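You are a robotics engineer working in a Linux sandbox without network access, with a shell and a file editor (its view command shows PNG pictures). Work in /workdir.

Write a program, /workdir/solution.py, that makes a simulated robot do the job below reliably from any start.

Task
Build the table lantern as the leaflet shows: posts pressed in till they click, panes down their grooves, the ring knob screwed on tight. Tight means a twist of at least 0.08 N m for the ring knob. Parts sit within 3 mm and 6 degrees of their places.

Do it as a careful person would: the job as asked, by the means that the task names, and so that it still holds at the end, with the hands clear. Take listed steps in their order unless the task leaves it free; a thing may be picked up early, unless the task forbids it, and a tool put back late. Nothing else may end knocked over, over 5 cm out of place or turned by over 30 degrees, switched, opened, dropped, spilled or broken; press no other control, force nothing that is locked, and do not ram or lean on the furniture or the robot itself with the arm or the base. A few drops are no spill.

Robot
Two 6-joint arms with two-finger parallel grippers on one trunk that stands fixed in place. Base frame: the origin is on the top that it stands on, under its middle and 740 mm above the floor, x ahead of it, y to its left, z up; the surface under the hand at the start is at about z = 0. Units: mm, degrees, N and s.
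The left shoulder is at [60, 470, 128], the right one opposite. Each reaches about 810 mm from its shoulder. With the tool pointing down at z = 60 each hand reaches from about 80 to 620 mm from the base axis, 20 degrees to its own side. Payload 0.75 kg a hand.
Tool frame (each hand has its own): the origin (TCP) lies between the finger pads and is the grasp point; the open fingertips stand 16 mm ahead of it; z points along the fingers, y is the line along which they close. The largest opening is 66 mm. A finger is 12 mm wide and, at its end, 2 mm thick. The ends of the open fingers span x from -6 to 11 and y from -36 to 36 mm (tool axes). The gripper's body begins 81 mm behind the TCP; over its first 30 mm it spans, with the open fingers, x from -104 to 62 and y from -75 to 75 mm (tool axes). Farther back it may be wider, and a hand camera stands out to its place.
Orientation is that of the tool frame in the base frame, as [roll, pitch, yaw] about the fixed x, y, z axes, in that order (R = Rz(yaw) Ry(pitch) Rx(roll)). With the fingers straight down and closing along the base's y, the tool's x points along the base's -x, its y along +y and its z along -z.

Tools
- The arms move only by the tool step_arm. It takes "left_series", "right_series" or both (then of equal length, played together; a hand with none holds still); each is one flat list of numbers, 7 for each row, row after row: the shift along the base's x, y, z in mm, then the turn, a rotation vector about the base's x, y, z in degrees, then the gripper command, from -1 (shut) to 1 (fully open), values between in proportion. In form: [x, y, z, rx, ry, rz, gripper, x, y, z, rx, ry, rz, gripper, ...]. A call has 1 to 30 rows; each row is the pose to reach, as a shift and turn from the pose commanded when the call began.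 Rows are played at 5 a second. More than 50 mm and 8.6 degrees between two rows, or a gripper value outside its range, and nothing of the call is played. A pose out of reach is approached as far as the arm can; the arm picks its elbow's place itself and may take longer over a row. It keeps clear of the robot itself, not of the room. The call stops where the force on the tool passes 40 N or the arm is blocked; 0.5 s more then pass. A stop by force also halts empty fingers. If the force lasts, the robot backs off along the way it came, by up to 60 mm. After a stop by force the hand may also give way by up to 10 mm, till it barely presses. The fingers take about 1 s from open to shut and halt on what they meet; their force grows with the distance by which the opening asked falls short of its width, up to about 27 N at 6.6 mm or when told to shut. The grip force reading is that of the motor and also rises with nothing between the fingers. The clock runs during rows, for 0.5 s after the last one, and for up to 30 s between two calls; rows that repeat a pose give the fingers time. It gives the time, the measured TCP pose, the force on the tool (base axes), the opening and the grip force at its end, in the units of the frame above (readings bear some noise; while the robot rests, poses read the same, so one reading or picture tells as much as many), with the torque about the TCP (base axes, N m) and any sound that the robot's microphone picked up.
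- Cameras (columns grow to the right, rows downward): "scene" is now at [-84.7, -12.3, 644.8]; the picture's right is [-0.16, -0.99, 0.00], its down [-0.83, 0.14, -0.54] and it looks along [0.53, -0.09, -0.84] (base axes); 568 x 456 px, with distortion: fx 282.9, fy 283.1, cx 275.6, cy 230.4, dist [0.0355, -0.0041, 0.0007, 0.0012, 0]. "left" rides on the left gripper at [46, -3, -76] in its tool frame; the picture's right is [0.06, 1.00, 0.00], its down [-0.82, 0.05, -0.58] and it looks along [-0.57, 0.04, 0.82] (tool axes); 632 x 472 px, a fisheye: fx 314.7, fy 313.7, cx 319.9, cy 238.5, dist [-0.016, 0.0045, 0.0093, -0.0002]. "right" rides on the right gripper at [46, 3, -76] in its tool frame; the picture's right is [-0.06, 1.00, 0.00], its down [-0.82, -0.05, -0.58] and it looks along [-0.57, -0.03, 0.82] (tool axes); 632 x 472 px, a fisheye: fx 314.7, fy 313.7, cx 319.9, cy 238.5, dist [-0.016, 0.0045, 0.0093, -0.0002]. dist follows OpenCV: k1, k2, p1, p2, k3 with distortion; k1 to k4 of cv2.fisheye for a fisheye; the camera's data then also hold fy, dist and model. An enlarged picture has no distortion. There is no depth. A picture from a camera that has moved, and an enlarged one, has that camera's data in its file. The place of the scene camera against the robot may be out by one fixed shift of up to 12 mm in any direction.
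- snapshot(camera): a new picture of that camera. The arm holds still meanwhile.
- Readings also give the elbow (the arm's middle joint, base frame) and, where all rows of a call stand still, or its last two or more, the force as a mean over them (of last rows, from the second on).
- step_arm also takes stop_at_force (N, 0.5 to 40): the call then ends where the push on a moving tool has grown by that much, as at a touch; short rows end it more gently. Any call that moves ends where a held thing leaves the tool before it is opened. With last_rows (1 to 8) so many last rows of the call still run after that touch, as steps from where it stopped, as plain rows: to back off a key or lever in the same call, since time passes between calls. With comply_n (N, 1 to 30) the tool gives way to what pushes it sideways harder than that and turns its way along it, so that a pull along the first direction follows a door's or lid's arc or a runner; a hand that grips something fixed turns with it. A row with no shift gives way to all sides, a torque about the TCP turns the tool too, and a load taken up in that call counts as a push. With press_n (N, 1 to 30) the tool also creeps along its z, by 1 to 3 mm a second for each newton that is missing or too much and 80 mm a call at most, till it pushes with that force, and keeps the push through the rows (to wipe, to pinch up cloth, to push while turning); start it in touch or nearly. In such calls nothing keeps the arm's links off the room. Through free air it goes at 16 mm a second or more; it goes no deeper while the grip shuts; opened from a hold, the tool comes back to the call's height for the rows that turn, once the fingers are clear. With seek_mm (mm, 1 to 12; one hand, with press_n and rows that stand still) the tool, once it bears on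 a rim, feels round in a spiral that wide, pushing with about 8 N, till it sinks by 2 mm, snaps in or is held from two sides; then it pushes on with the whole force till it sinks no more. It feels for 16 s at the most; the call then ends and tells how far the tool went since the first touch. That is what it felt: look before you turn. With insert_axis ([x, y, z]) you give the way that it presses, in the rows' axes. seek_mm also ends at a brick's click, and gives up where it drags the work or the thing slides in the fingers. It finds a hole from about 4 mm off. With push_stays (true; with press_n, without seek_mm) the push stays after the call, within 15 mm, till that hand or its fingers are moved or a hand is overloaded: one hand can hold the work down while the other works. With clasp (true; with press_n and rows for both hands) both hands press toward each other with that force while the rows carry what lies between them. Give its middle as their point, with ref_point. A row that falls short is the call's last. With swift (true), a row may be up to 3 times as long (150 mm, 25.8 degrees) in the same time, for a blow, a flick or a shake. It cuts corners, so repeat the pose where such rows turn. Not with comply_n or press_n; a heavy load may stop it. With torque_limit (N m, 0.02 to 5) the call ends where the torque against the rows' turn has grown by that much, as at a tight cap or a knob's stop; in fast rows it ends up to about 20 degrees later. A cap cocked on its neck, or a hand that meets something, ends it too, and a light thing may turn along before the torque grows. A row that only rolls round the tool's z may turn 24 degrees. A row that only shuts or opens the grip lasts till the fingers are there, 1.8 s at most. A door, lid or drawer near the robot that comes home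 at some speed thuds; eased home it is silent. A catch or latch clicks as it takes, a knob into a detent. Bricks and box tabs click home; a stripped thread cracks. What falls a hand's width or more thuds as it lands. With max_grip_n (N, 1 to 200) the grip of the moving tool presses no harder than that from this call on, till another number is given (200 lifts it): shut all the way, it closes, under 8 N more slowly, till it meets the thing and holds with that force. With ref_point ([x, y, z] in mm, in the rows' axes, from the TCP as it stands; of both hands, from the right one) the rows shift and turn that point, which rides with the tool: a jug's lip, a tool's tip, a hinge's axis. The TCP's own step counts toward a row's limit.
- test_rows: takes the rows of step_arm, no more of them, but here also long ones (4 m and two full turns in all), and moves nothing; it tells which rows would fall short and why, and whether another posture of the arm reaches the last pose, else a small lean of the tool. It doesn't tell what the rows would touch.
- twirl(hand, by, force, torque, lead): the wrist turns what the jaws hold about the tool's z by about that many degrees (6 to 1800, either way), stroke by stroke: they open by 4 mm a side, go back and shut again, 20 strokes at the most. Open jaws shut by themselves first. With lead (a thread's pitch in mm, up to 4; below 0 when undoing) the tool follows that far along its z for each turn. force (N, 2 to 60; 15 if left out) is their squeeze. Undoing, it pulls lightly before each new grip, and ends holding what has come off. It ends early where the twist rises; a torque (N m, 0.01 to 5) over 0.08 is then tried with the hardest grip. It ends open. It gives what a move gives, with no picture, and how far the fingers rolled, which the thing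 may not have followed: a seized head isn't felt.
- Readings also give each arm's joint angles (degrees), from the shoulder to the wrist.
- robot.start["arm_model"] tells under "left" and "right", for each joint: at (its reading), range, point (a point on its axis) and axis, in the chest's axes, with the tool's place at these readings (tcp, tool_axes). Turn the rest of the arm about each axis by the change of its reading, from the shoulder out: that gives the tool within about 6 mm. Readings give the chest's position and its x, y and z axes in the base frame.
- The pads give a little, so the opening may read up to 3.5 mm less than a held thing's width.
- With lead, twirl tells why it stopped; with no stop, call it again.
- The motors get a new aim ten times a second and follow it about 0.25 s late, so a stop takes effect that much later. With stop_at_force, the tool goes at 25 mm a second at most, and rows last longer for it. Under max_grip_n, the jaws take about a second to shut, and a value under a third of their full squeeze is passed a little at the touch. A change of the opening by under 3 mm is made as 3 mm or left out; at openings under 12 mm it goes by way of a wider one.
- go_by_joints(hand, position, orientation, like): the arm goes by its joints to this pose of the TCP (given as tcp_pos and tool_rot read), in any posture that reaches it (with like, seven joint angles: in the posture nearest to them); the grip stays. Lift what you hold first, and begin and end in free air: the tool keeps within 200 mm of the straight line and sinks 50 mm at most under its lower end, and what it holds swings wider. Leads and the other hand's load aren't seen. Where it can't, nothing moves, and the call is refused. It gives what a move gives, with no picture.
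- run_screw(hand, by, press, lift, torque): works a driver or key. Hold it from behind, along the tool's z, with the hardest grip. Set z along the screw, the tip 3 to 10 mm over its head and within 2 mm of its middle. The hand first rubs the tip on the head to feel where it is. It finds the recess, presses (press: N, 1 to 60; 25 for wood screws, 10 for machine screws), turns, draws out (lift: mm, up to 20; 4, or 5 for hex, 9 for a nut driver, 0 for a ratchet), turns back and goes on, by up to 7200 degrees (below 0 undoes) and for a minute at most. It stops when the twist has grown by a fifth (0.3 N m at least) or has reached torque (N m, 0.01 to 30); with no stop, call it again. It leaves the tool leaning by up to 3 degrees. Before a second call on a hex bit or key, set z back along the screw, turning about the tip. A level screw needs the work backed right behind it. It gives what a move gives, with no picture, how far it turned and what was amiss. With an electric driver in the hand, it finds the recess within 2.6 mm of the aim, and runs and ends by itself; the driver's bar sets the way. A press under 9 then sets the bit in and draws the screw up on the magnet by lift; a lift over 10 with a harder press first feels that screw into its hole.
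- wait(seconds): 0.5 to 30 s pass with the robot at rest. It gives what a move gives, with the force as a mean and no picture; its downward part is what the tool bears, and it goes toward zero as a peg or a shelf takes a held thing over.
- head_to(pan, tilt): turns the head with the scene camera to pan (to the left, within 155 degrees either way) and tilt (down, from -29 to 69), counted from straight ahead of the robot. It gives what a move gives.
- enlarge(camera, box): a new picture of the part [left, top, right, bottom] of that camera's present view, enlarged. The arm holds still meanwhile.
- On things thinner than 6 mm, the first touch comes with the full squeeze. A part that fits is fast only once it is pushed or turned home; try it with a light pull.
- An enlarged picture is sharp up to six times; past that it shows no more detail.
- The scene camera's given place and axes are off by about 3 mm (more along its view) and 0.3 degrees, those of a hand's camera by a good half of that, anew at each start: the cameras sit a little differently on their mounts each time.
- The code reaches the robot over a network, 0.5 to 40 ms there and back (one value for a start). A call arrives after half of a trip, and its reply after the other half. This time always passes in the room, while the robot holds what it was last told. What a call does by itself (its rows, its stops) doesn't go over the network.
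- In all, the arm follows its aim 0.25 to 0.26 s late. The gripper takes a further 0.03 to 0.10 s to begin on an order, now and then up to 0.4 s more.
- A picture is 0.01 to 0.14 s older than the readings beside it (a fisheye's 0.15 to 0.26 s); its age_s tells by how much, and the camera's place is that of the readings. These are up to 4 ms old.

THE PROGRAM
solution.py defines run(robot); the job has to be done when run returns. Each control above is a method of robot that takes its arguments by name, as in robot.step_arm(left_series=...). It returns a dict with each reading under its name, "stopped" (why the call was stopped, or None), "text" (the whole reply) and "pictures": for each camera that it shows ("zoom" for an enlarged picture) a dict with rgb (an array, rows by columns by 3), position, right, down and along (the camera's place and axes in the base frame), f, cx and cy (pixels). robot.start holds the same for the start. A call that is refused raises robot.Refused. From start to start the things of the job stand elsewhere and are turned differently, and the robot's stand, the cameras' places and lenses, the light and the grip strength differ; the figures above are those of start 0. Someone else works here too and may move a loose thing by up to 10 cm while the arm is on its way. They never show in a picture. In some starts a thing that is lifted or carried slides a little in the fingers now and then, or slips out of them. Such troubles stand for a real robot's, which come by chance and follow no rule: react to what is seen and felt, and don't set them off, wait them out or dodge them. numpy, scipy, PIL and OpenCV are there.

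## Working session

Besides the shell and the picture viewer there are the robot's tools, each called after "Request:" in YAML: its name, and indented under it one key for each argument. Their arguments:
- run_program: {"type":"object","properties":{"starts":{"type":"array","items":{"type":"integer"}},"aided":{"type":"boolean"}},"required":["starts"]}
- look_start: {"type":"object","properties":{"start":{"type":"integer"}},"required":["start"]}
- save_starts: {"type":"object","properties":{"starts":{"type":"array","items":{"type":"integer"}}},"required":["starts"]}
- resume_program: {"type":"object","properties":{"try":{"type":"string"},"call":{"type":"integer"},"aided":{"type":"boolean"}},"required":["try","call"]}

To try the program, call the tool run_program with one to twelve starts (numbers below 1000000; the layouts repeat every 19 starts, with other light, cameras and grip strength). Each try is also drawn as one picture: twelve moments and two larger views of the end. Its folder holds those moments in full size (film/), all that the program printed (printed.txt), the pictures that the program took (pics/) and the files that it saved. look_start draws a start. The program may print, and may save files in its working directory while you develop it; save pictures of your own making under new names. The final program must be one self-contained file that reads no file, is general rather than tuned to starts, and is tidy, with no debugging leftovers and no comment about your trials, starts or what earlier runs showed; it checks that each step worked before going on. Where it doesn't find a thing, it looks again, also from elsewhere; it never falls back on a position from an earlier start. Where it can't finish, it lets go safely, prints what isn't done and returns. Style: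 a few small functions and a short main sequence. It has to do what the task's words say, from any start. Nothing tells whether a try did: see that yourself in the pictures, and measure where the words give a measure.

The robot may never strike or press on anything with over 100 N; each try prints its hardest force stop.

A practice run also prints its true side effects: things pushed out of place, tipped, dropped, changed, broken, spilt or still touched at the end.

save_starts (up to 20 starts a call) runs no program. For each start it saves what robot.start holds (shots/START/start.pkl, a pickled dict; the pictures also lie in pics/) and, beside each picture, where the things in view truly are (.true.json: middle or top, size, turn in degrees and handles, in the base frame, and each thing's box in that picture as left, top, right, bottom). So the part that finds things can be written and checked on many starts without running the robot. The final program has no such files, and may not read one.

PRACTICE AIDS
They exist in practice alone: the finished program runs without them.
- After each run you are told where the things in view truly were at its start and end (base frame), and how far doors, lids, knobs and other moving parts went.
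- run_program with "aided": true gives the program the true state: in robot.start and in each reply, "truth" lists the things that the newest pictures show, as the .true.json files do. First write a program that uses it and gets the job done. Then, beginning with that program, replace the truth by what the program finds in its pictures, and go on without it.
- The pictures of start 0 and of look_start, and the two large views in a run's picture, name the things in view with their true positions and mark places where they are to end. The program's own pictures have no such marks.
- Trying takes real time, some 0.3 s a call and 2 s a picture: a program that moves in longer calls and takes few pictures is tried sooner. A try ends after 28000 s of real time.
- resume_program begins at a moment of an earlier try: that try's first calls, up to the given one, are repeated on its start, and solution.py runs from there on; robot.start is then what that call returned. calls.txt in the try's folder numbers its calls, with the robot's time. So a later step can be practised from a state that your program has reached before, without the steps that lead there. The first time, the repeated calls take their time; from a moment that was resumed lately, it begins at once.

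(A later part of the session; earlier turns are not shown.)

```bash
cd /workdir && cat src/c_vision.py src/d_kin.py src/e_world.py
```

```text
# ---------------------------------------------------------------- fitting shapes to pictures

BINS = 12


class View:
    """An undistorted picture, its camera's pose and, by direction, the edge nearest to each pixel."""

    def __init__(self, picture, pose):
        self.pose, self.rgb = pose, picture['rgb']
        self.f, self.centre = picture['f'], np.array([picture['cx'], picture['cy']])
        self.size = np.array(self.rgb.shape[1::-1])
        place, angle = find_edges(self.rgb)
        self.edges = np.vstack([place, [[1e4, 1e4]]]).astype(np.float32)
        self.nearest = np.full((BINS, *self.rgb.shape[:2]), -1, np.int32)
        pixel = np.clip(np.rint(place).astype(int), 0, self.size - 1)
        for b in range(BINS):
            chosen = np.flatnonzero(np.abs((angle - b * 180 / BINS + 90) % 180 - 90) < 17)
            if len(chosen):
                index = np.full(self.rgb.shape[:2], -1, np.int32)
                index[pixel[chosen, 1], pixel[chosen, 0]] = chosen
                _, label = cv2.distanceTransformWithLabels((index < 0).astype(np.uint8), cv2.DIST_L2, 5,
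                                                           labelType=cv2.DIST_LABEL_PIXEL)
                self.nearest[b] = index[index >= 0][label - 1]

    def pixels(self, in_camera):
        return self.f * in_camera[..., :2] / np.maximum(in_camera[..., 2:], 1.0) + self.centre

    def project(self, points):
        return self.pixels(apply(inv(self.pose), points))

    def inside(self, pixels, margin=4):
        return ((pixels > margin) & (pixels < self.size - 1 - margin)).all(-1)

    def to_edge(self, pixels, normals):
        """The way from each pixel to the nearest edge that runs across its normal."""
        b = np.rint(np.arctan2(normals[..., 1], normals[..., 0]) * (BINS / np.pi)).astype(int) % BINS
        at = np.clip(pixels + 0.5, 0, self.size - 1).astype(int)
        return self.edges[self.nearest[b, at[..., 1], at[..., 0]]] - pixels


def find_edges(rgb):
    """Sub-pixel places of a picture's colour edges and the directions of their normals."""
    smooth = cv2.GaussianBlur(np.log(rgb.astype(np.float32) + 25), (0, 0), 1.0)
    gx, gy = (cv2.Scharr(smooth, -1, *d, scale=1 / 32) for d in ((1, 0), (0, 1)))
    xx, xy, yy = ((a * b).mean(2) for a, b in ((gx, gx), (gx, gy), (gy, gy)))
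    strength = np.sqrt((xx + yy + np.hypot(xx - yy, 2 * xy)) / 2)
    xx, xy, yy = (cv2.GaussianBlur(m, (0, 0), 1.2) for m in (xx, xy, yy))
    angle = np.arctan2(2 * xy, xx - yy) / 2
    u, v = np.meshgrid(*(np.arange(n, dtype=np.float32) for n in rgb.shape[1::-1]))
    nu, nv = np.cos(angle), np.sin(angle)
    before, after = (cv2.remap(strength, u + s * nu, v + s * nv, cv2.INTER_LINEAR,
                               borderMode=cv2.BORDER_REPLICATE) for s in (-1, 1))
    clear = np.hypot(xx - yy, 2 * xy) > 0.7 * (xx + yy)
    on = (strength > before) & (strength >= after) & clear & (strength > max(0.012, 3 * np.median(strength)))
    step = (after - before)[on] / (2 * (2 * strength - before - after)[on])
    return np.c_[u[on] + step * nu[on], v[on] + step * nv[on]], np.degrees(angle[on])


def visible(view, shape, T, others=(), most=500):
    """Edge points and their directions, in the shape's frame, that the view shows of it at pose T."""
    eye = (inv(T) @ view.pose)[:3, 3]
    sight = shape.points - eye
    facing = np.einsum('nij,nj->ni', shape.faces, sight) < 0
    keep = ~shape.round | (facing[:, 0] != facing[:, 1])
    keep &= norm(np.cross(shape.along, sight), axis=1) > 0.1 * norm(sight, axis=1)
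    keep &= view.inside(view.project(apply(T, shape.points))) & (apply(inv(view.pose) @ T, shape.points)[:, 2] > 20)
    index = np.flatnonzero(keep)
    for other, place in ((shape, T), *others):
        into = inv(place) @ T
        index = index[~other.hides(apply(into, eye), apply(into, shape.points[index]))]
    cell = (view.project(apply(T, shape.points[index])) // 4).astype(int)
    index = index[np.sort(np.unique(cell @ [1, 4096], return_index=True)[1])]
    index = index[np.linspace(0, len(index) - 1, min(most, len(index))).astype(int)]
    return shape.points[index], shape.along[index]


def misfit(view, samples, poses, slopes=True):
    """For each pose and edge point: the distance to the picture's edge, its part along the normal,
    and how that part changes with a twist of the shape."""
    points, along = (s.astype(np.float32) for s in samples)
    M = (inv(view.pose) @ poses).astype(np.float32)
    back = M[:, :3, :3].transpose(0, 2, 1)
    p, d = points @ back + M[:, None, :3, 3], along @ back
    depth = np.maximum(p[..., 2:], 1.0)
    ray = p[..., :2] / depth
    normal = (d[..., :2] - ray * d[..., 2:])[..., ::-1] * np.float32([-1, 1])
    normal /= np.hypot(normal[..., :1], normal[..., 1:]) + 1e-9
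    way = view.to_edge(view.f * ray + view.centre.astype(np.float32), normal)
    across = (way * normal).sum(-1)
    distance = np.maximum(np.abs(across), np.hypot(way[..., 0], way[..., 1]) - 1.5)
    if not slopes:
        return distance
    pull = (np.concatenate([normal, -(normal * ray).sum(-1, keepdims=True)], -1) * (view.f / depth)) @ M[:, :3, :3]
    return distance, across, np.concatenate([pull, np.radians(np.cross(points, pull))], -1)


def poses_of(T, twists):
    P = np.tile(np.eye(4), (len(twists), 1, 1))
    P[:, :3, :3] = Rotation.from_rotvec(twists[:, 3:], degrees=True).as_matrix()
    P[:, :3, 3] = twists[:, :3]
    return T @ P


def descend(views, samples, T, prior, twists, reaches):
    """Draws each of the twists of T to the edges within ever shorter reach (pixels)."""
    for reach in reaches:
        parts = [misfit(v, s, poses_of(T, twists)) for v, s in zip(views, samples)]
        distance, across, slope = (np.concatenate(x, 1).astype(float) for x in zip(*parts))
        weight = 1 / (1 + (distance / reach) ** 2) ** 2
        pull = (slope * weight[..., None]).transpose(0, 2, 1) / (reach ** 2 * max(1, distance.shape[1] / 150))
        sureness = pull @ slope
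        twists = twists + np.linalg.solve(sureness + prior, pull @ across[..., None] - prior @ twists[..., None])[..., 0]
    return twists, np.exp(-(distance / reach) ** 2 / 2).mean(1), sureness


class Fit:
    """A shape's pose, the share of its edges that were found there, and the pose's inverse covariance."""

    def __init__(self, pose, score=0.0, sureness=np.zeros((6, 6))):
        self.pose, self.score, self.sureness = pose, score, sureness


def fit(views, shape, T, cov, others=(), tries=2500):
    """Finds the shape's pose near T; cov is the covariance of T's error as a twist in the shape's frame."""
    def sample(pose, most):
        return [visible(v, shape, pose, others, most) for v in views]

    samples = sample(T, 200)
    if sum(len(s[0]) for s in samples) < 15:
        return Fit(T)
    prior = inv(cov)
    slope = np.concatenate([misfit(v, s, T[None])[2][0] for v, s in zip(views, samples)])
    blur = np.sqrt(np.mean((slope @ cov * slope).sum(1)))
    reach = np.clip(blur / 4, 2, 14)
    twists = np.random.default_rng(0).multivariate_normal(np.zeros(6), cov, tries, method='cholesky')
    distance = np.hstack([misfit(v, (s[0][::2], s[1][::2]), poses_of(T, twists), False) for v, s in zip(views, samples)])
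    twists = np.vstack([np.zeros(6), twists[np.argsort(-np.exp(-(distance / reach) ** 2 / 2).mean(1))[:60]]])
    twists, score, _ = descend(views, samples, T, prior, twists, np.geomspace(1.5 * reach, 1.5, 9))
    for count in (40, 20):
        best = twists[np.argmax(score - 0.004 * (twists @ prior * twists).sum(1))]
        samples = sample(T @ pose_of(best), 500)
        if sum(len(s[0]) for s in samples) < 15:
            return Fit(T)
        sureness = descend(views, samples, T, prior, best[None], [4.0])[2][0]
        twists = np.random.default_rng(1).multivariate_normal(best, inv(sureness / 30 + prior), count, method='cholesky')
        twists, score, sureness = descend(views, samples, T, prior, np.vstack([best, twists]), [3, 2, 1.5, 1, 1, 1])
    i = np.argmax(score - 0.004 * (twists @ prior * twists).sum(1))
    return Fit(T @ pose_of(twists[i]), score[i], sureness[i])


# ---------------------------------------------------------------- kinematics

def spins(axis, degrees):
    """Turns about the y (1) or z (2) axis by each of the angles."""
    c, s = np.cos(np.radians(degrees)), np.sin(np.radians(degrees))
    i, j = (axis + 1) % 3, (axis + 2) % 3
    T = np.tile(np.eye(4), (*np.shape(degrees), 1, 1))
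    T[..., i, i], T[..., j, j], T[..., j, i], T[..., i, j] = c, c, s, -s
    return T


class Linkage:
    """One arm's joints: waist, shoulder, elbow, forearm roll, wrist pitch and wrist roll."""
    AXES = 2, 1, 1, 2, 1, 2
    USED = [0, 1, 3, 4, 5, 6]

    def __init__(self, model, chest):
        shoulder, elbow, wrist = np.array(model['point'])[[1, 3, 5]]
        mirror = model['axis'][0][2]
        self.signs = np.array([mirror, 1, 1, mirror, 1, mirror])
        self.shoulder = shoulder + chest
        self.upper, self.fore, self.hand = norm(elbow - shoulder), norm(wrist - elbow), norm(model['tcp'] - wrist)
        ahead = (elbow - shoulder) @ np.cross(model['axis'][1], [0, 0, 1])
        self.crank = np.degrees(np.arctan2(ahead, (elbow - shoulder)[2])) - model['at'][1]
        self.low, self.high = np.array(model['range'])[self.USED].T
        self.links = [shift(*self.shoulder), np.eye(4), shift(*(turn(y=self.crank) @ shift(z=self.upper))[:3, 3]),
                      shift(z=self.fore), np.eye(4), np.eye(4)]

    def frames(self, q):
        """The frame after each joint, and the tool's, for one set of angles or many."""
        T, frames = np.eye(4), []
        for link, axis, angle in zip(self.links, self.AXES, np.moveaxis(q, -1, 0)):
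            T = T @ link @ spins(axis, angle)
            frames.append(T)
        return frames + [T @ shift(z=self.hand)]

    def tool(self, q):
        return self.frames(q)[-1]

    def angles(self, T):
        """The angles for one tool pose or many; nan where the arm is too short."""
        x, y, z = np.moveaxis(T[..., :3, 3] - self.hand * T[..., :3, 2] - self.shoulder, -1, 0)
        cosine = (x * x + y * y + z * z - self.upper ** 2 - self.fore ** 2) / (2 * self.upper * self.fore)
        bend = np.arccos(np.where(np.abs(cosine) < 1, cosine, np.nan))
        lean = np.arctan2(np.hypot(x, y), z) - np.arctan2(self.fore * np.sin(bend), self.upper + self.fore * cosine)
        waist, lean, bend = np.degrees([np.arctan2(y, x), lean, bend])
        W = spins(1, -lean - bend) @ spins(2, -waist) @ T
        wrist = np.degrees([np.arctan2(W[..., 1, 2], W[..., 0, 2]), np.arccos(W[..., 2, 2].clip(-1, 1)),
                            np.arctan2(W[..., 2, 1], -W[..., 2, 0])])
        return np.stack([waist, lean - self.crank, bend + self.crank, *wrist], -1)

    def slopes(self, q):
        """The tool's twist, in its own frame, for one degree of each joint."""
        *frames, tool = self.frames(q)
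        return np.array([carry(inv(tool) @ F)[:, 3 + axis] for F, axis in zip(frames, self.AXES)]).T



# ---------------------------------------------------------------- what is known of all poses

class Node:
    """A frame that rides on a parent frame. The belief holds the covariance of its error."""

    def __init__(self, belief, parent, local, cov):
        self.belief, self.parent, self.local = belief, parent, local
        self.at = slice(len(belief.cov), len(belief.cov) + len(cov))
        belief.cov = block_diag(belief.cov, cov)
        belief.nodes.append(self)

    @property
    def pose(self):
        return self.local if self.parent is None else self.parent.pose @ self.local

    def own_slopes(self):
        return np.eye(6)

    def slopes(self):
        """This frame's twist for a change of each of the belief's unknowns."""
        J = np.zeros((6, len(self.belief.cov))) if self.parent is None else carry(inv(self.local)) @ self.parent.slopes()
        J[:, self.at] = self.own_slopes()
        return J

    def correct(self, step):
        self.local = self.local @ pose_of(step)

    def doubt(self, cov):
        self.belief.cov[self.at, self.at] += cov

    def put(self, parent, local, cov):
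        """Forgets what was known of this frame."""
        self.parent, self.local = parent, local
        self.belief.cov[self.at] = self.belief.cov[:, self.at] = 0
        self.doubt(cov)

    def attach(self, parent):
        """Lets it ride on another frame from where it is now."""
        A = np.eye(len(self.belief.cov))
        self.local, A[self.at] = self.belief.relate(parent, self)
        self.parent, self.belief.cov = parent, A @ self.belief.cov @ A.T


class Joints(Node):
    """An arm's linkage, whose true angles differ from the readings by errors that depend on the posture."""

    def __init__(self, belief, linkage):
        spreads = np.repeat([1.3, 0.4, 0.4, 0.6], 6)
        super().__init__(belief, None, np.eye(4), np.diag(spreads ** 2))
        self.linkage, self.errors, self.reading, self.q = linkage, np.zeros(len(spreads)), None, None

    def terms(self, q):
        *frames, tool = self.linkage.frames(q)
        masses = (2, frames[2][:3, 3], 0.4), (3, frames[3][:3, 3], 0.5), (6, apply(tool, [0, 0, -110]), 0.9)
        load = [sum(m * np.cross(F[:3, axis], F[:3, 3] - p)[2] for link, p, m in masses if j < link) / 500
                for j, (F, axis) in enumerate(zip(frames, self.linkage.AXES))]
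        return np.hstack([np.diag(t) for t in (np.ones(6), np.sin(np.radians(q)), np.cos(np.radians(q)), load)])

    def reading_at(self, q):
        return q - self.terms(q - self.q + self.reading) @ self.errors

    def own_slopes(self):
        return self.linkage.slopes(self.q) @ self.terms(self.reading)

    def correct(self, step=0.0):
        self.errors = self.errors + step
        self.q = self.reading + self.terms(self.reading) @ self.errors
        self.local = self.linkage.tool(self.q)


class Belief:
    """A Kalman filter over the poses of the arms, the cameras and the things."""

    def __init__(self):
        self.nodes, self.cov = [], np.zeros((0, 0))

    def relate(self, a, b):
        """The pose of b on a (None: the base frame), and its slopes."""
        if a is None:
            return b.pose, b.slopes()
        T = inv(a.pose) @ b.pose
        return T, b.slopes() - carry(inv(T)) @ a.slopes()

    def error(self, a, b):
        """The covariance of b's pose on a."""
        J = self.relate(a, b)[1]
        return J @ self.cov @ J.T

    def learn(self, a, b, measured, sureness):
        """Takes in a measured pose of b on a, with its inverse covariance."""
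        total = np.zeros(len(self.cov))
        for _ in range(3):
            T, J = self.relate(a, b)
            gain = self.cov @ J.T @ np.linalg.solve(np.eye(6) + sureness @ J @ self.cov @ J.T, sureness)
            step = gain @ (twist_of(inv(T) @ measured) + J @ total) - total
            total += step
            for node in self.nodes:
                node.correct(step[node.at])
        cov = self.cov - gain @ J @ self.cov
        self.cov = (cov + cov.T) / 2


class Thing(Node):
    def __init__(self, belief, name, shape, parent=None, local=np.eye(4), cov=np.zeros((6, 6))):
        super().__init__(belief, parent, local, cov)
        self.name, self.shape = name, shape

    def family(self):
        """Itself and the things that ride on it."""
        return [self] + [t for node in self.belief.nodes if node.parent is self and isinstance(node, Thing)
                         for t in node.family()]

    def whole(self):
        S = Shape()
        for thing in self.family():
            S.add(thing.shape, inv(self.pose) @ thing.pose)
        return S


def camera_pose(picture):
    T = shift(*picture['position'])
    T[:3, :3] = Rotation.from_matrix(np.array([picture[k] for k in ('right', 'down', 'along')]).T).as_matrix()
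    return T


class Camera(Node):
    def __init__(self, belief, robot, name, parent, local, cov):
        super().__init__(belief, parent, local, cov)
        self.robot, self.name, self.data = robot, name, robot.start['pictures'][name]

    def view(self, points):
        """An enlarged picture of these points, or None if they are out of sight."""
        p = apply(inv(self.pose), points)
        off = np.hypot(p[:, 0], p[:, 1]) + 1e-9
        angle = np.arctan2(off, p[:, 2])
        radius = self.data['f'] * (np.tan(angle) if self.parent is None else angle)
        pixels = (p[:, :2] * (radius / off)[:, None] + [self.data['cx'], self.data['cy']])[angle < 0.95]
        if len(pixels):
            size = self.data['rgb'].shape[1::-1]
            low, high = np.clip([pixels.min(0) - 8, pixels.max(0) + 8], 0, size).astype(int)
            if min(high - low) >= 16:
                zoom = self.robot.enlarge(camera=self.name, box=[*low.tolist(), *high.tolist()])
                return View(zoom['pictures']['zoom'], self.pose)

    def see(self, view, thing, shape, least=0.4):
        """Fits a shape that rides on the thing to the view and learns from it; gives the share of edges found."""
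        view.pose = self.pose
        family = thing.family() if shape is not thing.shape else [thing]
        others = [(t.shape, t.pose) for t in self.belief.nodes if isinstance(t, Thing) and t not in family]
        found = fit([view], shape, thing.pose, 3 * self.belief.error(self, thing) + spread(0.3, 0.2), others)
        if found.score >= least:
            self.belief.learn(self, thing, inv(self.pose) @ found.pose, found.sureness / 12)
        return found.score

    def look(self, *things, least=0.4):
        """Looks at each of the things, with what rides on it, in one picture; gives the shares of edges found."""
        shapes = [t.shape if isinstance(t, Hand) else t.whole() for t in things]
        points = []
        for thing, shape in zip(things, shapes):
            unsure = 2.5 * np.sqrt(np.diag(self.belief.error(self, thing))[:3]) + 2
            points += [apply(thing.pose, shape.points[::8] + unsure * c) for c in itertools.product((-1, 1), repeat=3)]
        view = self.view(np.vstack(points))
        return [self.see(view, t, s, least) if view else 0.0 for t, s in zip(things, shapes)]
```

```bash
cd /workdir && cat src/f_arm.py src/g_plan.py
```

```text
# ---------------------------------------------------------------- moving an arm

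PLAY = np.array([0.25, 0.42, 0.5, 0.15, 0.15, 0.3])     # degrees by which each moving joint trails its aim
SWAY = spread(1.2, 0.3)                                 # the tool's error beyond the joints' errors
PER_DEGREE = np.array([8, 9, 6, 3, 3.5, 1.5])           # mm that the hand travels for a degree of each joint
SHOULDER = np.array([0, 1.0, 0, 0, 0, 0])


class Hand(Thing):
    """One arm's tool frame, with its camera, and the moves that make up for the joints' friction."""

    def __init__(self, belief, robot, side):
        self.robot, self.linkage = robot, Linkage(robot.start['arm_model'][side], np.array([0, 0, 128.0]))
        self.joints = Joints(belief, self.linkage)
        super().__init__(belief, side, None, self.joints, np.eye(4), SWAY)
        self.note(robot.start)
        mount = inv(self.read) @ camera_pose(robot.start['pictures'][side])
        self.camera = Camera(belief, robot, side, self, mount, spread(1.7, 0.2))
        self.opening = 66.0
        self.lose_aim()

    @property
    def q(self):
        return self.joints.q

    def lose_aim(self):
        """For when the robot has changed the commanded pose by itself."""
        self.sag, self.slack = np.array([0, -0.7, -0.7, 0, 0, 0]), np.zeros(6)
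        self.aim, self.aim_known = self.joints.reading + self.sag, False

    def find_aim(self):
        """In free air: commands the present pose outright, so that later rows start from a known pose."""
        if not self.aim_known:
            self.lose_aim()
            T = self.linkage.tool(self.aim)
            turned = Rotation.from_matrix(T[:3, :3]).as_euler('xyz', degrees=True)
            with contextlib.suppress(self.robot.Refused):
                self.note(self.robot.go_by_joints(hand=self.name, position=T[:3, 3].tolist(), orientation=turned.tolist(),
                                                  like=self.reply[self.name + '_joint angles']))
                self.aim_known = True

    def note(self, reply):
        """Takes in the readings of a reply."""
        self.reply, self.gap = reply, reply[self.name + '_finger_gap']
        self.shape = hand_shape(round(self.gap, 1))
        self.read = shift(*reply[self.name + '_tcp_pos'])
        self.read[:3, :3] = Rotation.from_euler('xyz', reply[self.name + '_tool_rot'], degrees=True).as_matrix()
        reading = np.array(reply[self.name + '_joint angles'])[Linkage.USED] * self.linkage.signs
        J, miss = self.linkage.slopes(reading), twist_of(inv(self.linkage.tool(reading)) @ self.read)
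        reading = reading + J.T @ np.linalg.solve(J @ J.T + spread(1.5, 1), miss)
        if self.joints.reading is not None:
            kept = np.exp(-norm((reading - self.joints.reading) * PER_DEGREE) / 400)
            self.local = pose_of(kept * twist_of(self.local))
            self.belief.cov[self.at] *= kept
            self.belief.cov[:, self.at] *= kept
            self.doubt((1 - kept ** 2) * SWAY)
        self.joints.reading = reading
        self.joints.correct()

    def angles(self, T):
        return self.linkage.angles(T @ inv(self.local))

    def pose_at(self, q):
        return self.linkage.tool(q) @ self.local

    def spare(self, q):
        """Degrees left to the nearest joint limit; below 0 where the posture is not to be had."""
        inward = self.linkage.signs[0]
        low = np.array([min(76.5 * inward, -62 * inward), -100, 20, -170, 10, -172])
        high = np.array([max(76.5 * inward, -62 * inward), 68, 145, 170, 124, 172])
        reading = q - self.q + self.joints.reading
        return np.nan_to_num(np.minimum(reading - low, high - reading).min(-1), nan=-99)

    def follow(self, path, hold=1, free=True, **stops):
        """Plays true joint angles row by row. In free air it learns how far the arm sags from its aim."""
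        at, aim, aims, used = self.joints.reading, self.aim, [], False
        for q in path:
            reading = self.joints.reading_at(q)
            moves = np.abs(reading - at) * PER_DEGREE > 0.25
            self.slack = np.where(moves, np.sign(reading - at) * PLAY, self.slack)
            at, aim, used = np.where(moves, reading, at), np.where(moves, reading + self.sag + self.slack, aim), used | moves
            aims.append(aim)
        done = self.play(aims + aims[-1:] * hold, **stops)
        if done and free:
            self.sag = self.sag + 0.7 * used * (at - self.joints.reading)
        return done

    def play(self, aims, **stops):
        """Commands these joint angles; tells whether all rows were played."""
        for first in range(0, len(aims), 30):
            start, rows = self.linkage.tool(self.aim), []
            for self.aim in aims[first:first + 30]:
                T = self.linkage.tool(self.aim)
                rows += [*(T - start)[:3, 3], *twist_of(T @ inv(start))[3:], self.opening / 33 - 1]
            self.note(self.robot.step_arm(**{self.name + '_series': [float(x) for x in rows]}, **stops))
            if self.reply['stopped'] or 'out of reach' in self.reply['text']:
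                self.lose_aim()
                return False
        return True

    def swing(self, postures, hold=2):
        """Goes through the postures by the joints."""
        path = []
        for a, b in zip([self.q, *postures], postures):
            ways = np.array([self.linkage.slopes(q) @ (b - a) for q in np.linspace(a, b, 5)])
            rows = int(max(norm(ways[:, :3], axis=1).max() / 36, norm(ways[:, 3:], axis=1).max() / 6.5)) + 1
            path += list(np.linspace(a, b, rows + 1)[1:]) + [b]
        if not self.follow(path, hold):
            raise Trouble(f'the {self.name} arm was stopped on its way')

    def line(self, T, pace=10.0, **how):
        """Goes straight to a tool pose, by pace mm a row."""
        way = twist_of(inv(self.pose) @ T)
        rows = int(max(norm(way[:3]), 3 * norm(way[3:])) / pace) + 1
        path = self.angles(np.array([between(self.pose, T, (i + 1) / rows) for i in range(rows)]))
        if self.spare(path).min() < -2:
            raise Trouble(f'the {self.name} arm cannot reach')
        return self.follow(path, **how)

    def settle(self, T, point, within=0.6, tries=6):
        """In free air, takes this point of the tool frame to where it is at the pose T. The big joints
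        stick and slip by millimetres, so the wrist takes out what is left sideways."""
        for _ in range(tries):
            miss, twist = apply(T, point) - apply(self.pose, point), twist_of(T @ inv(self.pose))[3:]
            if norm(miss[:2]) > 4 or abs(miss[2]) > 2 or norm(twist[:2]) > 0.9:
                self.line(T)
            elif norm(miss[:2]) > within or abs(twist[2]) > 0.5:
                J = carry(shift(*-apply(self.pose, point)) @ self.pose) @ self.linkage.slopes(self.q)
                weight = np.array([1, 1, 0.2, 0.5, 0.5, 1.2])
                step = np.linalg.lstsq(weight[:, None] * J[:, 3:], weight * np.r_[miss, twist], rcond=None)[0]
                self.follow([self.q + np.r_[0, 0, 0, step]])
            else:
                break

    def grip(self, opening, **how):
        self.opening = min(opening, 66.0)
        self.play([self.aim] * 3, **how)


# ---------------------------------------------------------------- keeping clear

def robot_shape():
    """The table top, the camera mast and the feet of the arms."""
    S = Shape().box(2000, -500, 0).box(45, 0, 40).box((80, 30), 0, 750, -55)
    for y in (470, -470):
        S.box(95, 0, 25, 60, y).box(60, 0, 165, 60, y)
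    return S


def box_balls(shape):
    """Balls along the edges of a shape's boxes."""
    points = []
    for middle, half in shape.boxes:
        grid = np.array(list(itertools.product(*(np.linspace(-1, 1, int(h / 12) + 2) for h in half))))
        points.append(apply(middle, grid[(np.abs(grid) == 1).sum(1) > 1] * half))
    return np.c_[np.vstack(points), np.zeros(sum(map(len, points)))]


def box_gaps(points, boxes):
    """Each point's distance to the nearest box."""
    least = np.full(points.shape[:-1], 1e3, np.float32)
    for middle, half in boxes:
        beyond = np.abs(apply(inv(middle).astype(np.float32), points.astype(np.float32))) - half.astype(np.float32)
        outside = np.maximum(beyond, 0)
        deepest = np.maximum(np.maximum(beyond[..., 0], beyond[..., 1]), beyond[..., 2])
        least = np.minimum(least, np.where(deepest > 0, np.sqrt(np.einsum('...i,...i', outside, outside)), deepest))
    return least


def arm_balls(hand, q, balls):
    """Centres and radii of these balls of the tool frame, followed by seven along the arm's links."""
    frames = hand.linkage.frames(q)
    shoulder, elbow, wrist = (frames[i][..., None, :3, 3] for i in (1, 2, 4))
    links = [a + np.array(shares)[:, None] * (b - a) for a, b, shares in
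             ((shoulder, elbow, [0.5, 0.75, 1]), (elbow, wrist, [0.2, 0.4, 0.6, 0.8]))]
    centres = np.concatenate([apply(frames[-1] @ hand.local, balls[:, :3]), *links], -2)
    return centres, np.r_[balls[:, 3], 35, 35, 45, 30, 30, 32, 32]


def clearance(hand, q, gap=None, loaded=True, ignore=()):
    """For each posture, the least distance (mm) from the arm and its load to everything else."""
    things = [t for t in hand.belief.nodes if isinstance(t, Thing)]
    load = hand.family()[1:]
    balls = hand_balls(hand.gap if gap is None else gap)
    for thing in load if loaded else ():
        carried = box_balls(thing.shape)
        balls = np.vstack([balls, np.c_[apply(inv(hand.pose) @ thing.pose, carried[:, :3]), carried[:, 3]]])
    centres, radii = arm_balls(hand, q, balls)
    boxes = [(t.pose @ middle, half) for t in things if t not in load and t not in ignore for middle, half in t.shape.boxes]
    gaps = [box_gaps(centres, boxes) - radii]
    far = np.r_[np.abs(balls[:, 2] + 175) > 40, [False] * 7]
    pairs = [(far, centres[..., -7:, :], radii[-7:] - 25)]
    for other in things:
        if isinstance(other, Hand) and other is not hand:
            pairs.append((slice(None), *arm_balls(other, other.q, hand_balls(other.gap)[::2])))
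    for mine, theirs, their_radii in pairs:
        apart = norm(centres[..., mine, None, :] - theirs[..., None, :, :], axis=-1)
        gaps.append((apart - their_radii).min(-1) - radii[mine])
    return np.concatenate(gaps, -1).min(-1)


def travel(hand, goal, hold=2):
    """Takes the arm to a posture by a way that keeps clear of everything."""
    hand.find_aim()
    ends = np.array([hand.q, goal])
    room = clearance(hand, ends) - 1
    random = np.random.default_rng(0)
    stops = hand.q + random.random((200, 1)) * (goal - hand.q)
    stops += random.normal([0, -15, -10, 0, 0, 0], [15, 15, 20, 15, 20, 15], stops.shape) * random.random((200, 1)) * 1.5
    stops = np.vstack([ends, ends + [0, -8, 0, 0, 0, 0], stops])
    stops = np.vstack([ends, stops[2:][(hand.spare(stops[2:]) > 2) & (clearance(hand, stops[2:]) > 25)]])
    length = cdist(stops * PER_DEGREE, stops * PER_DEGREE)
    cost = length + 60

    @functools.cache
    def clear(i, j):
        q = np.linspace(stops[i], stops[j], int(length[i, j] / 12) + 2)
        needed = (room + 0.15 * cdist(q * PER_DEGREE, ends * PER_DEGREE)).min(1).clip(max=25)
        return (clearance(hand, q) >= needed).all()

    while clear.cache_info().currsize < 1500:
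        before, way = dijkstra(cost, indices=1, return_predecessors=True)[1], [0]
        if before[0] < 0:
            break
        while way[-1] != 1:
            way.append(before[way[-1]])
        blocked = [(i, j) for i, j in zip(way, way[1:]) if not clear(i, j)]
        if not blocked:
            return hand.swing(stops[way[1:]], hold)
        for i, j in blocked:
            cost[i, j] = cost[j, i] = np.inf
    raise Trouble(f'no clear way for the {hand.name} arm')
```

```bash
cd /workdir && cat src/h_parts.py src/j_job.py dev/hooks.py dev/x4.py build.py last.sh fits.sh
```

```text
# ---------------------------------------------------------------- how each part is taken and put in

def holds(point, yaws, tilts, pad=(3.6, 0, 11)):
    """Tool poses on a part that have the pads at this point of it."""
    return np.array([shift(*point) @ turn(z=yaw) @ turn(y=180 + tilt) @ shift(*np.negative(pad))
                     for yaw in yaws for tilt in tilts])


@dataclasses.dataclass
class Kind:
    name: str
    shape: Shape
    width: float        # between the fingers
    opening: float      # of the fingers before and after
    holds: np.ndarray
    depth: float        # the way by which the fingers come and go
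    lift: float         # the way up till it is clear of where it stood
    entry: float        # its height over its place when it first meets what takes it
    turns: tuple        # the turns about its z that leave it the same
    foot: float = 0.0   # the height of its leading end in its own frame


TILTS = range(-60, 61, 5)
BASE = Kind('base', base_shape(), 48, 66, holds((0, 0, 31), range(0, 360, 10), range(-30, 31, 10)), 30, 0, 0, QUARTERS)
CANDLE = Kind('candle', candle_shape(), 40, 62, holds((0, 0, 50), range(0, 360, 20), range(-60, 61, 10)), 45, 40, 10,
              tuple(range(0, 360, 20)))
POST = Kind('post', post_shape(), 16, 36, holds((0, 0, 80), QUARTERS, TILTS), 65, 40, 13, QUARTERS, -13)
PANE = Kind('pane', pane_shape(), 3, 24, holds((0, 0, 84), (0, 180), TILTS), 50, 45, 125, (0, 180))
FRAME = Kind('top frame', frame_shape(), 21, 42,
             np.vstack([turn(z=a) @ holds((0, 50.5, 7.5), (0, 180), TILTS) for a in QUARTERS]), 30, 40, 9, QUARTERS)
ROOF = Kind('roof', roof_shape(), 34, 56, holds((0, 0, 55), QUARTERS, TILTS), 40, 40, 8, QUARTERS)
KNOB = Kind('ring knob', knob_shape(), 33.7, 56, holds((0, 0, 29), (90, 270), range(-180, 180, 5), (3.6, 0, 12.5)),
            35, 40, 9, tuple(range(0, 360, 20)))


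class Part(Thing):
    def __init__(self, belief, kind, *where):
        super().__init__(belief, kind.name, kind.shape, *where)
        self.kind = kind


def effort(hand, poses):
    """How awkward these tool poses are, summed over the first axis; infinite where one is out of reach."""
    q = hand.angles(poses)
    spare = hand.spare(q)
    cost = 4 / (spare.clip(0) + 2) + 3 * (1 + poses[..., 2, 2]) + ((60 - q[..., 2]).clip(0) / 40) ** 2
    return np.where(spare > 1, cost + (q[..., 3] / 100) ** 2 + (q[..., 5] / 300) ** 2, np.inf).sum(0)


def taking(kind, at):
    """The tool's poses before, at and after the grip."""
    return np.array([at @ shift(z=-kind.depth), at, shift(z=kind.lift) @ at])


def leaving(kind, at):
    """The tool's poses before, at and after a part is put in."""
    return np.array([shift(z=kind.entry + 5) @ at, at, at @ shift(z=-kind.depth)])


def choose(hands, part, places):
    """The easiest clear way to take the part and put it at one of the places: (cost, hand, hold, place)."""
    kind, options = part.kind, []
    for hand in hands:
        costs = effort(hand, taking(kind, part.pose @ kind.holds))
        for hold, cost in zip(kind.holds, costs):
            if cost < np.inf:
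                cost += cramp(hand, part, taking(kind, part.pose @ hold))
                more = effort(hand, leaving(kind, places @ hold))
                options += [(cost + m, hand, hold, place) for m, place in zip(more, places) if cost + m < np.inf]
    best = (np.inf, None, None, None)
    for cost, hand, hold, place in sorted(options, key=lambda o: o[0])[:400]:
        if cost < best[0]:
            cost += cramp(hand, part, leaving(kind, place @ hold))
            best = min(best, (cost, hand, hold, place), key=lambda o: o[0])
    return best


def cramp(hand, part, poses):
    """How near the open hand comes to other things at these tool poses, as a cost."""
    room = clearance(hand, hand.angles(poses), part.kind.opening, False, [part]).min()
    return 8 / (room + 4) if room > 0.5 else np.inf


# ---------------------------------------------------------------- the job

class Bench:
    """The robot and the things on its table."""

    def __init__(self, robot):
        self.robot, self.belief = robot, Belief()
        Thing(self.belief, 'robot', robot_shape())
        self.scene = Camera(self.belief, robot, 'scene', None, camera_pose(robot.start['pictures']['scene']), spread(7, 0.3))
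        self.hands = self.left, self.right = [Hand(self.belief, robot, side) for side in ('left', 'right')]


def rest_posture(hand):
    return np.array([5 * hand.linkage.signs[0], -35, 75, 0, 110, 0])


def park(hand):
    if np.abs(hand.q - rest_posture(hand)).max() > 5:
        travel(hand, rest_posture(hand))


def pick(bench, hand, part, hold):
    """Grips the part and lifts it."""
    kind = part.kind
    hand.opening = kind.opening
    travel(hand, hand.angles(part.pose @ hold @ shift(z=-kind.depth)) - 4 * SHOULDER)
    if isinstance(part.parent, Thing):
        hand.camera.look(part.parent, least=0.3)
    hand.camera.look(part, least=0.3)
    hand.line(part.pose @ hold @ shift(z=-kind.depth), 20)
    hand.camera.look(part, least=0.3)
    hand.line(part.pose @ hold @ shift(z=-5), 10)
    hand.settle(part.pose @ hold, (3.6, 0, 11), 1.0)
    hand.camera.look(part, least=0.3)
    hand.grip(0)
    print('gap', hand.gap, 'hold error', twist_of(inv(hold) @ inv(part.pose) @ hand.pose))
    part.attach(hand)
    part.doubt(carry(hold) @ spread([0.7, 3, 0.7], [3, 1, 3]) @ carry(hold).T)
    hand.line(shift(z=kind.lift) @ hand.pose, 6, hold=2)
    hand.camera.look(part, least=0.3)
    bench.scene.look(part, least=0.3)
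    print('held', twist_of(inv(hold) @ inv(part.local)), hand.gap)


def offset(part, seat, place):
    """The part's twist from its place on the seat."""
    return twist_of(inv(seat.pose @ place) @ part.pose)


def line_up(bench, hand, part, seat, place, height):
    """Holds the part where the shoulder alone, lowering it by height, takes it to its entry."""
    q = hand.angles(seat.pose @ place @ shift(z=part.kind.entry) @ inv(part.local))
    reach = norm((part.pose[:3, 3] - hand.linkage.shoulder)[:2])
    hand.settle(hand.pose_at(q - SHOULDER * np.degrees(height / reach)), apply(part.local, [0, 0, part.kind.foot]))


def watch(bench, hand, part, seat):
    hand.camera.look(seat, part, least=0.3)
    bench.scene.look(seat, part, least=0.3)


def put_in(bench, hand, part, seat, place):
    kind = part.kind
    travel(hand, hand.angles(seat.pose @ place @ shift(z=kind.entry) @ inv(part.local)) - 3.5 * SHOULDER)
    watch(bench, hand, part, seat)
    line_up(bench, hand, part, seat, place, 5)
    print('hover', offset(part, seat, place))
    watch(bench, hand, part, seat)
    print('hover', offset(part, seat, place))
    line_up(bench, hand, part, seat, place, 4)
    print('hover', offset(part, seat, place))
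    hand.follow(np.linspace(hand.q, hand.q + 1.2 * SHOULDER, 4)[1:], free=False)
    print('enter', offset(part, seat, place), hand.reply[hand.name + '_force'])
    for z in (0, -5, -10):
        hand.line(seat.pose @ place @ shift(z=z) @ inv(part.local), 4, free=False)
        print('down', z, offset(part, seat, place), hand.reply[hand.name + '_force'])


def let_go(bench, hand, part, seat, place):
    hand.line(hand.pose @ shift(z=-0.5), free=False)
    hand.grip(part.kind.opening)
    part.put(seat, place, spread(1, 1))
    hand.line(hand.pose @ shift(z=-part.kind.depth), 12, hold=2)
    hand.camera.look(seat, least=0.3)
    hand.camera.look(part, least=0.3)
    bench.scene.look(seat, part, least=0.3)
    print('left at', offset(part, seat, place))
# ---- development hooks (never part of the final file)
import pickle as _pk, os as _os, time as _time, sys as _sys
np.set_printoptions(precision=1,suppress=True,linewidth=200)
LOG=[];CALLS=[0];_t0=_time.time()
class Counted:
    def __init__(s,robot): s._r=robot;s.start=robot.start;s.Refused=robot.Refused;s.truth=robot.start.get('truth');s.clock=0
    def __getattr__(s,n):
        f=getattr(s._r,n)
        def g(**k):
            r=f(**k);CALLS[0]+=1
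            if r.get('truth'): s.truth=r['truth']
            s.clock=r.get('clock',s.clock)
            if r.get('stopped') or 'out of reach' in r.get('text',''): print('   !!',n,r.get('stopped'),[l[:200] for l in r['text'].split('\n') if 'out of reach' in l])
            snd=[l for l in r.get('text','').split('\n') if any(w in l.lower() for w in('sound','click','thud','crack','heard'))]
            if snd: print('   ~~',snd)
            return r
        return g
def _draw(view,shape,T,others,name,T0=None):
    im=((view.rgb/255.)**0.7*255).astype(np.uint8)[:,:,::-1].copy()
    s=visible(view,shape,T,others,3000)
    if len(s[0]):
        d=misfit(view,s,T[None],False)[0]
        for p,e in zip(view.project(apply(T,s[0])),d): cv2.circle(im,tuple(np.rint(p).astype(int)),0 if e<1.5 else 1,(0,255,0) if e<1.5 else (0,0,255),-1)
    cv2.putText(im,name,(5,18),0,.55,(0,255,255),1)
    _os.makedirs('fits',exist_ok=True);cv2.imwrite('fits/'+name.split(' ')[0]+'.jpg',im,[1,92]);return len(s[0])
_fit=fit;_last=[None]
def fit(views,shape,T,cov,others=(),**k):
    f=_fit(views,shape,T,cov,others,**k);_last[0]=(f,T,cov,others);return f
_see=Camera.see
def see(self,view,thing,shape,*a,**k):
    C=self.belief.error(self,thing);s=_see(self,view,thing,shape,*a,**k);f,T,cov,others=_last[0];t=twist_of(inv(T)@f.pose)
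    n=_draw(view,shape,f.pose,others,f'{len(LOG):03d} {self.name} {thing.name} {f.score:.2f}')
    print(f'  [{len(LOG):03d} c{CALLS[0]}] {self.name}>{thing.name} {f.score:.2f} n{n} d{t} chi{t@inv(C+spread(.2,.1))@t:.0f} sd{np.sqrt(np.diag(self.belief.error(self,thing)))}')
    hands=[h for h in self.belief.nodes if isinstance(h,Hand)]
    LOG.append(dict(cam=self.name,thing=thing.name,parent=getattr(thing.parent,'name',None),rel=inv(view.pose)@f.pose,sure=f.sureness,score=f.score,call=CALLS[0],world=thing.pose,readings={h.name:h.joints.reading for h in hands},eye=view.pose,T=T,cov=cov))
    return s
Camera.see=see
MOVES=[]
_play=Hand.play
def play(self,aims,**k):
    r=_play(self,aims,**k);p=self.reply
    MOVES.append(dict(h=self.name,call=CALLS[0],aim=self.aim.copy(),slack=self.slack.copy(),sag=self.sag.copy(),reading=self.joints.reading,force=p[self.name+'_force'],torque=p[self.name+'_ft_torque'],gap=self.gap,ok=r))
    return r
Hand.play=play
def dump(): _pk.dump((LOG,MOVES),open('log.pkl','wb'));print('calls',CALLS[0],'real s',round(_time.time()-_t0))
def true_pose(t):
    x,y,z=t['centre'];n=t['name']
    if 'knob' in n: return shift(x,y,z)@turn(z=t['yaw'])@turn(x=t['tilt']+.5*(t['tilt']>100))@shift(z=-23)
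    dz={'cast':17,'snow':57,'bees':35,'top ':6,'corn':56,'post':10.5,'pane':12.5}.get(n[:4],37.5 if 'roof' in n else 132.5)
    T=shift(x,y,z-dz)@turn(z=t['yaw'])
    if abs(T[2,3])<1.1: T[2,3]=0
    return T
class _P(_pk.Pickler):
    def persistent_id(s,o):
        if isinstance(o,Counted): return 'robot'
        for k in ('Kind','Shape'):
            pass
        if isinstance(o,type) and globals().get(o.__name__) is o: return o.__name__
        if isinstance(o,Kind):
            for k,v in globals().items():
                if v is o: return k
def save(bench,tag):
    with open(f'state_{tag}.pkl','wb') as f: _P(f).dump((bench,CALLS[0]))
    print(f'SAVED {tag} at call {CALLS[0]} clock {bench.robot.clock}')
def load(robot,path):
    class U(_pk.Unpickler):
        def persistent_load(s,k): return robot if k=='robot' else globals()[k]
    bench,CALLS[0]=U(open(path,'rb')).load()
    for n in bench.belief.nodes:
        if isinstance(n,Part): n.shape=n.kind.shape
    return bench
def from_truth(bench):
    B=bench.belief;tr=bench.robot.start['truth'];flat=spread([3,3,.1],[.05,.05,2])
    P=lambda key:true_pose([t for t in tr if t['name'].startswith(key)][0])
    bench.base,bench.candle,bench.frame,bench.roof=(Part(B,k,None,P(n),flat) for k,n in((BASE,'cast'),(CANDLE,'bees'),(FRAME,'top'),(ROOF,'lantern roof')))
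    bench.knob=Part(B,KNOB,None,P('ring'),spread(2,3))
    bench.post_board=Thing(B,'post board',board_shape((100,35),21,4.8),None,P('post b'),flat)
    bench.pane_board=Thing(B,'pane board',board_shape((100,60),25,(2.25,46.6)),None,P('pane b'),flat)
    Thing(B,'leaflet',Shape().box((210,97),0,265),None,P('lantern leaflet'))
    bench.posts=[Part(B,POST,bench.post_board,shift(x,0,20.5),spread([.4,.4,.3],[1,1,1])) for x in SLOTS]
    bench.panes=[Part(B,PANE,bench.pane_board,shift(x,0,25)@turn(y=-1.75)@turn(z=90)@shift(z=-18),spread([.7,.5,.3],[1.5,.2,.4])) for x in SLOTS]
def told(bench,key):
    print('   truth',[(t['centre'],t['yaw'],t['tilt']) for t in bench.robot.truth or [] if key in t['name']])
def job(b,hand,part,place):
    t0=_time.time();places=np.array([b.base.pose@place@turn(z=a) for a in part.kind.turns])
    cost,hand,hold,pl=choose([hand],part,places);print('==',part.name,cost,round(_time.time()-t0,1),twist_of(hold) if hand else '');pl=inv(b.base.pose)@pl
    pick(b,hand,part,hold);put_in(b,hand,part,b.base,pl);return pl
def run(robot):
    robot=Counted(robot);b=Bench(robot);from_truth(b)
    try:
        for h in b.hands:
            h.find_aim();h.swing([h.q+[0,-15,0,0,0,0],rest_posture(h)],hold=3);h.camera.look(h)
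        for t in (b.base,b.frame,b.roof,b.candle,b.post_board,b.pane_board,b.knob): b.scene.look(t)
        for h in b.hands:
            for yaw,z in ((-60,220),(60,160)):
                t=b.pane_board if h is b.left else b.roof
                travel(h,h.angles(shift(t.pose[0,3]-30,t.pose[1,3],z+50)@turn(z=yaw)@turn(y=180)));h.camera.look(t)
            park(h)
        save(b,'survey')
        pl=job(b,b.right,b.candle,shift(z=24));let_go(b,b.right,b.candle,b.base,pl);told(b,'candle');park(b.right)
        save(b,'candle')
        pl=job(b,b.left,b.posts[0],shift(50,50,24));save(b,'post')
        h=b.left
        for z in (-15,-20,-25,-30,-35,-40):
            h.line(b.base.pose@pl@shift(z=z)@inv(b.posts[0].local),3,free=False)
            print('down',z,offset(b.posts[0],b.base,pl),h.reply['left_force'],h.reply['left_ft_torque'])
            if abs(h.reply['left_force'][2])>30:break
        let_go(b,h,b.posts[0],b.base,pl);told(b,'post')
    finally: dump()
import sys,glob
s=''.join(open(f).read() for f in sorted(glob.glob('/workdir/src/*.py')) )
s=''.join(open(f).read() for f in sorted(glob.glob('/workdir/src/*.py'),key=lambda f:f.replace('b2_','b_z')))
for f in sys.argv[1:]: s+='\n\n'+open(f).read()
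open('/workdir/solution.py','w').write(s)
print(len(s.splitlines()),'lines')
import runpy;runpy.run_path('/workdir/solution.py')
#!/bin/bash
# last.sh [n-th last] : printed text of a run
cat $(ls -d /workdir/runs/* | tail -${1:-1} | head -1)/printed.txt | cut -c1-${2:-150}
#!/bin/bash
# fits.sh run cols scale n1 n2 ...
d=$(ls -d /workdir/runs/$1*); c=$2; s=$3; shift 3; f=""
for n in "$@"; do f="$f $d/fits/$(printf %03d $n).jpg"; done
python3 /workdir/mont.py /tmp/m.png $c $s $f
```

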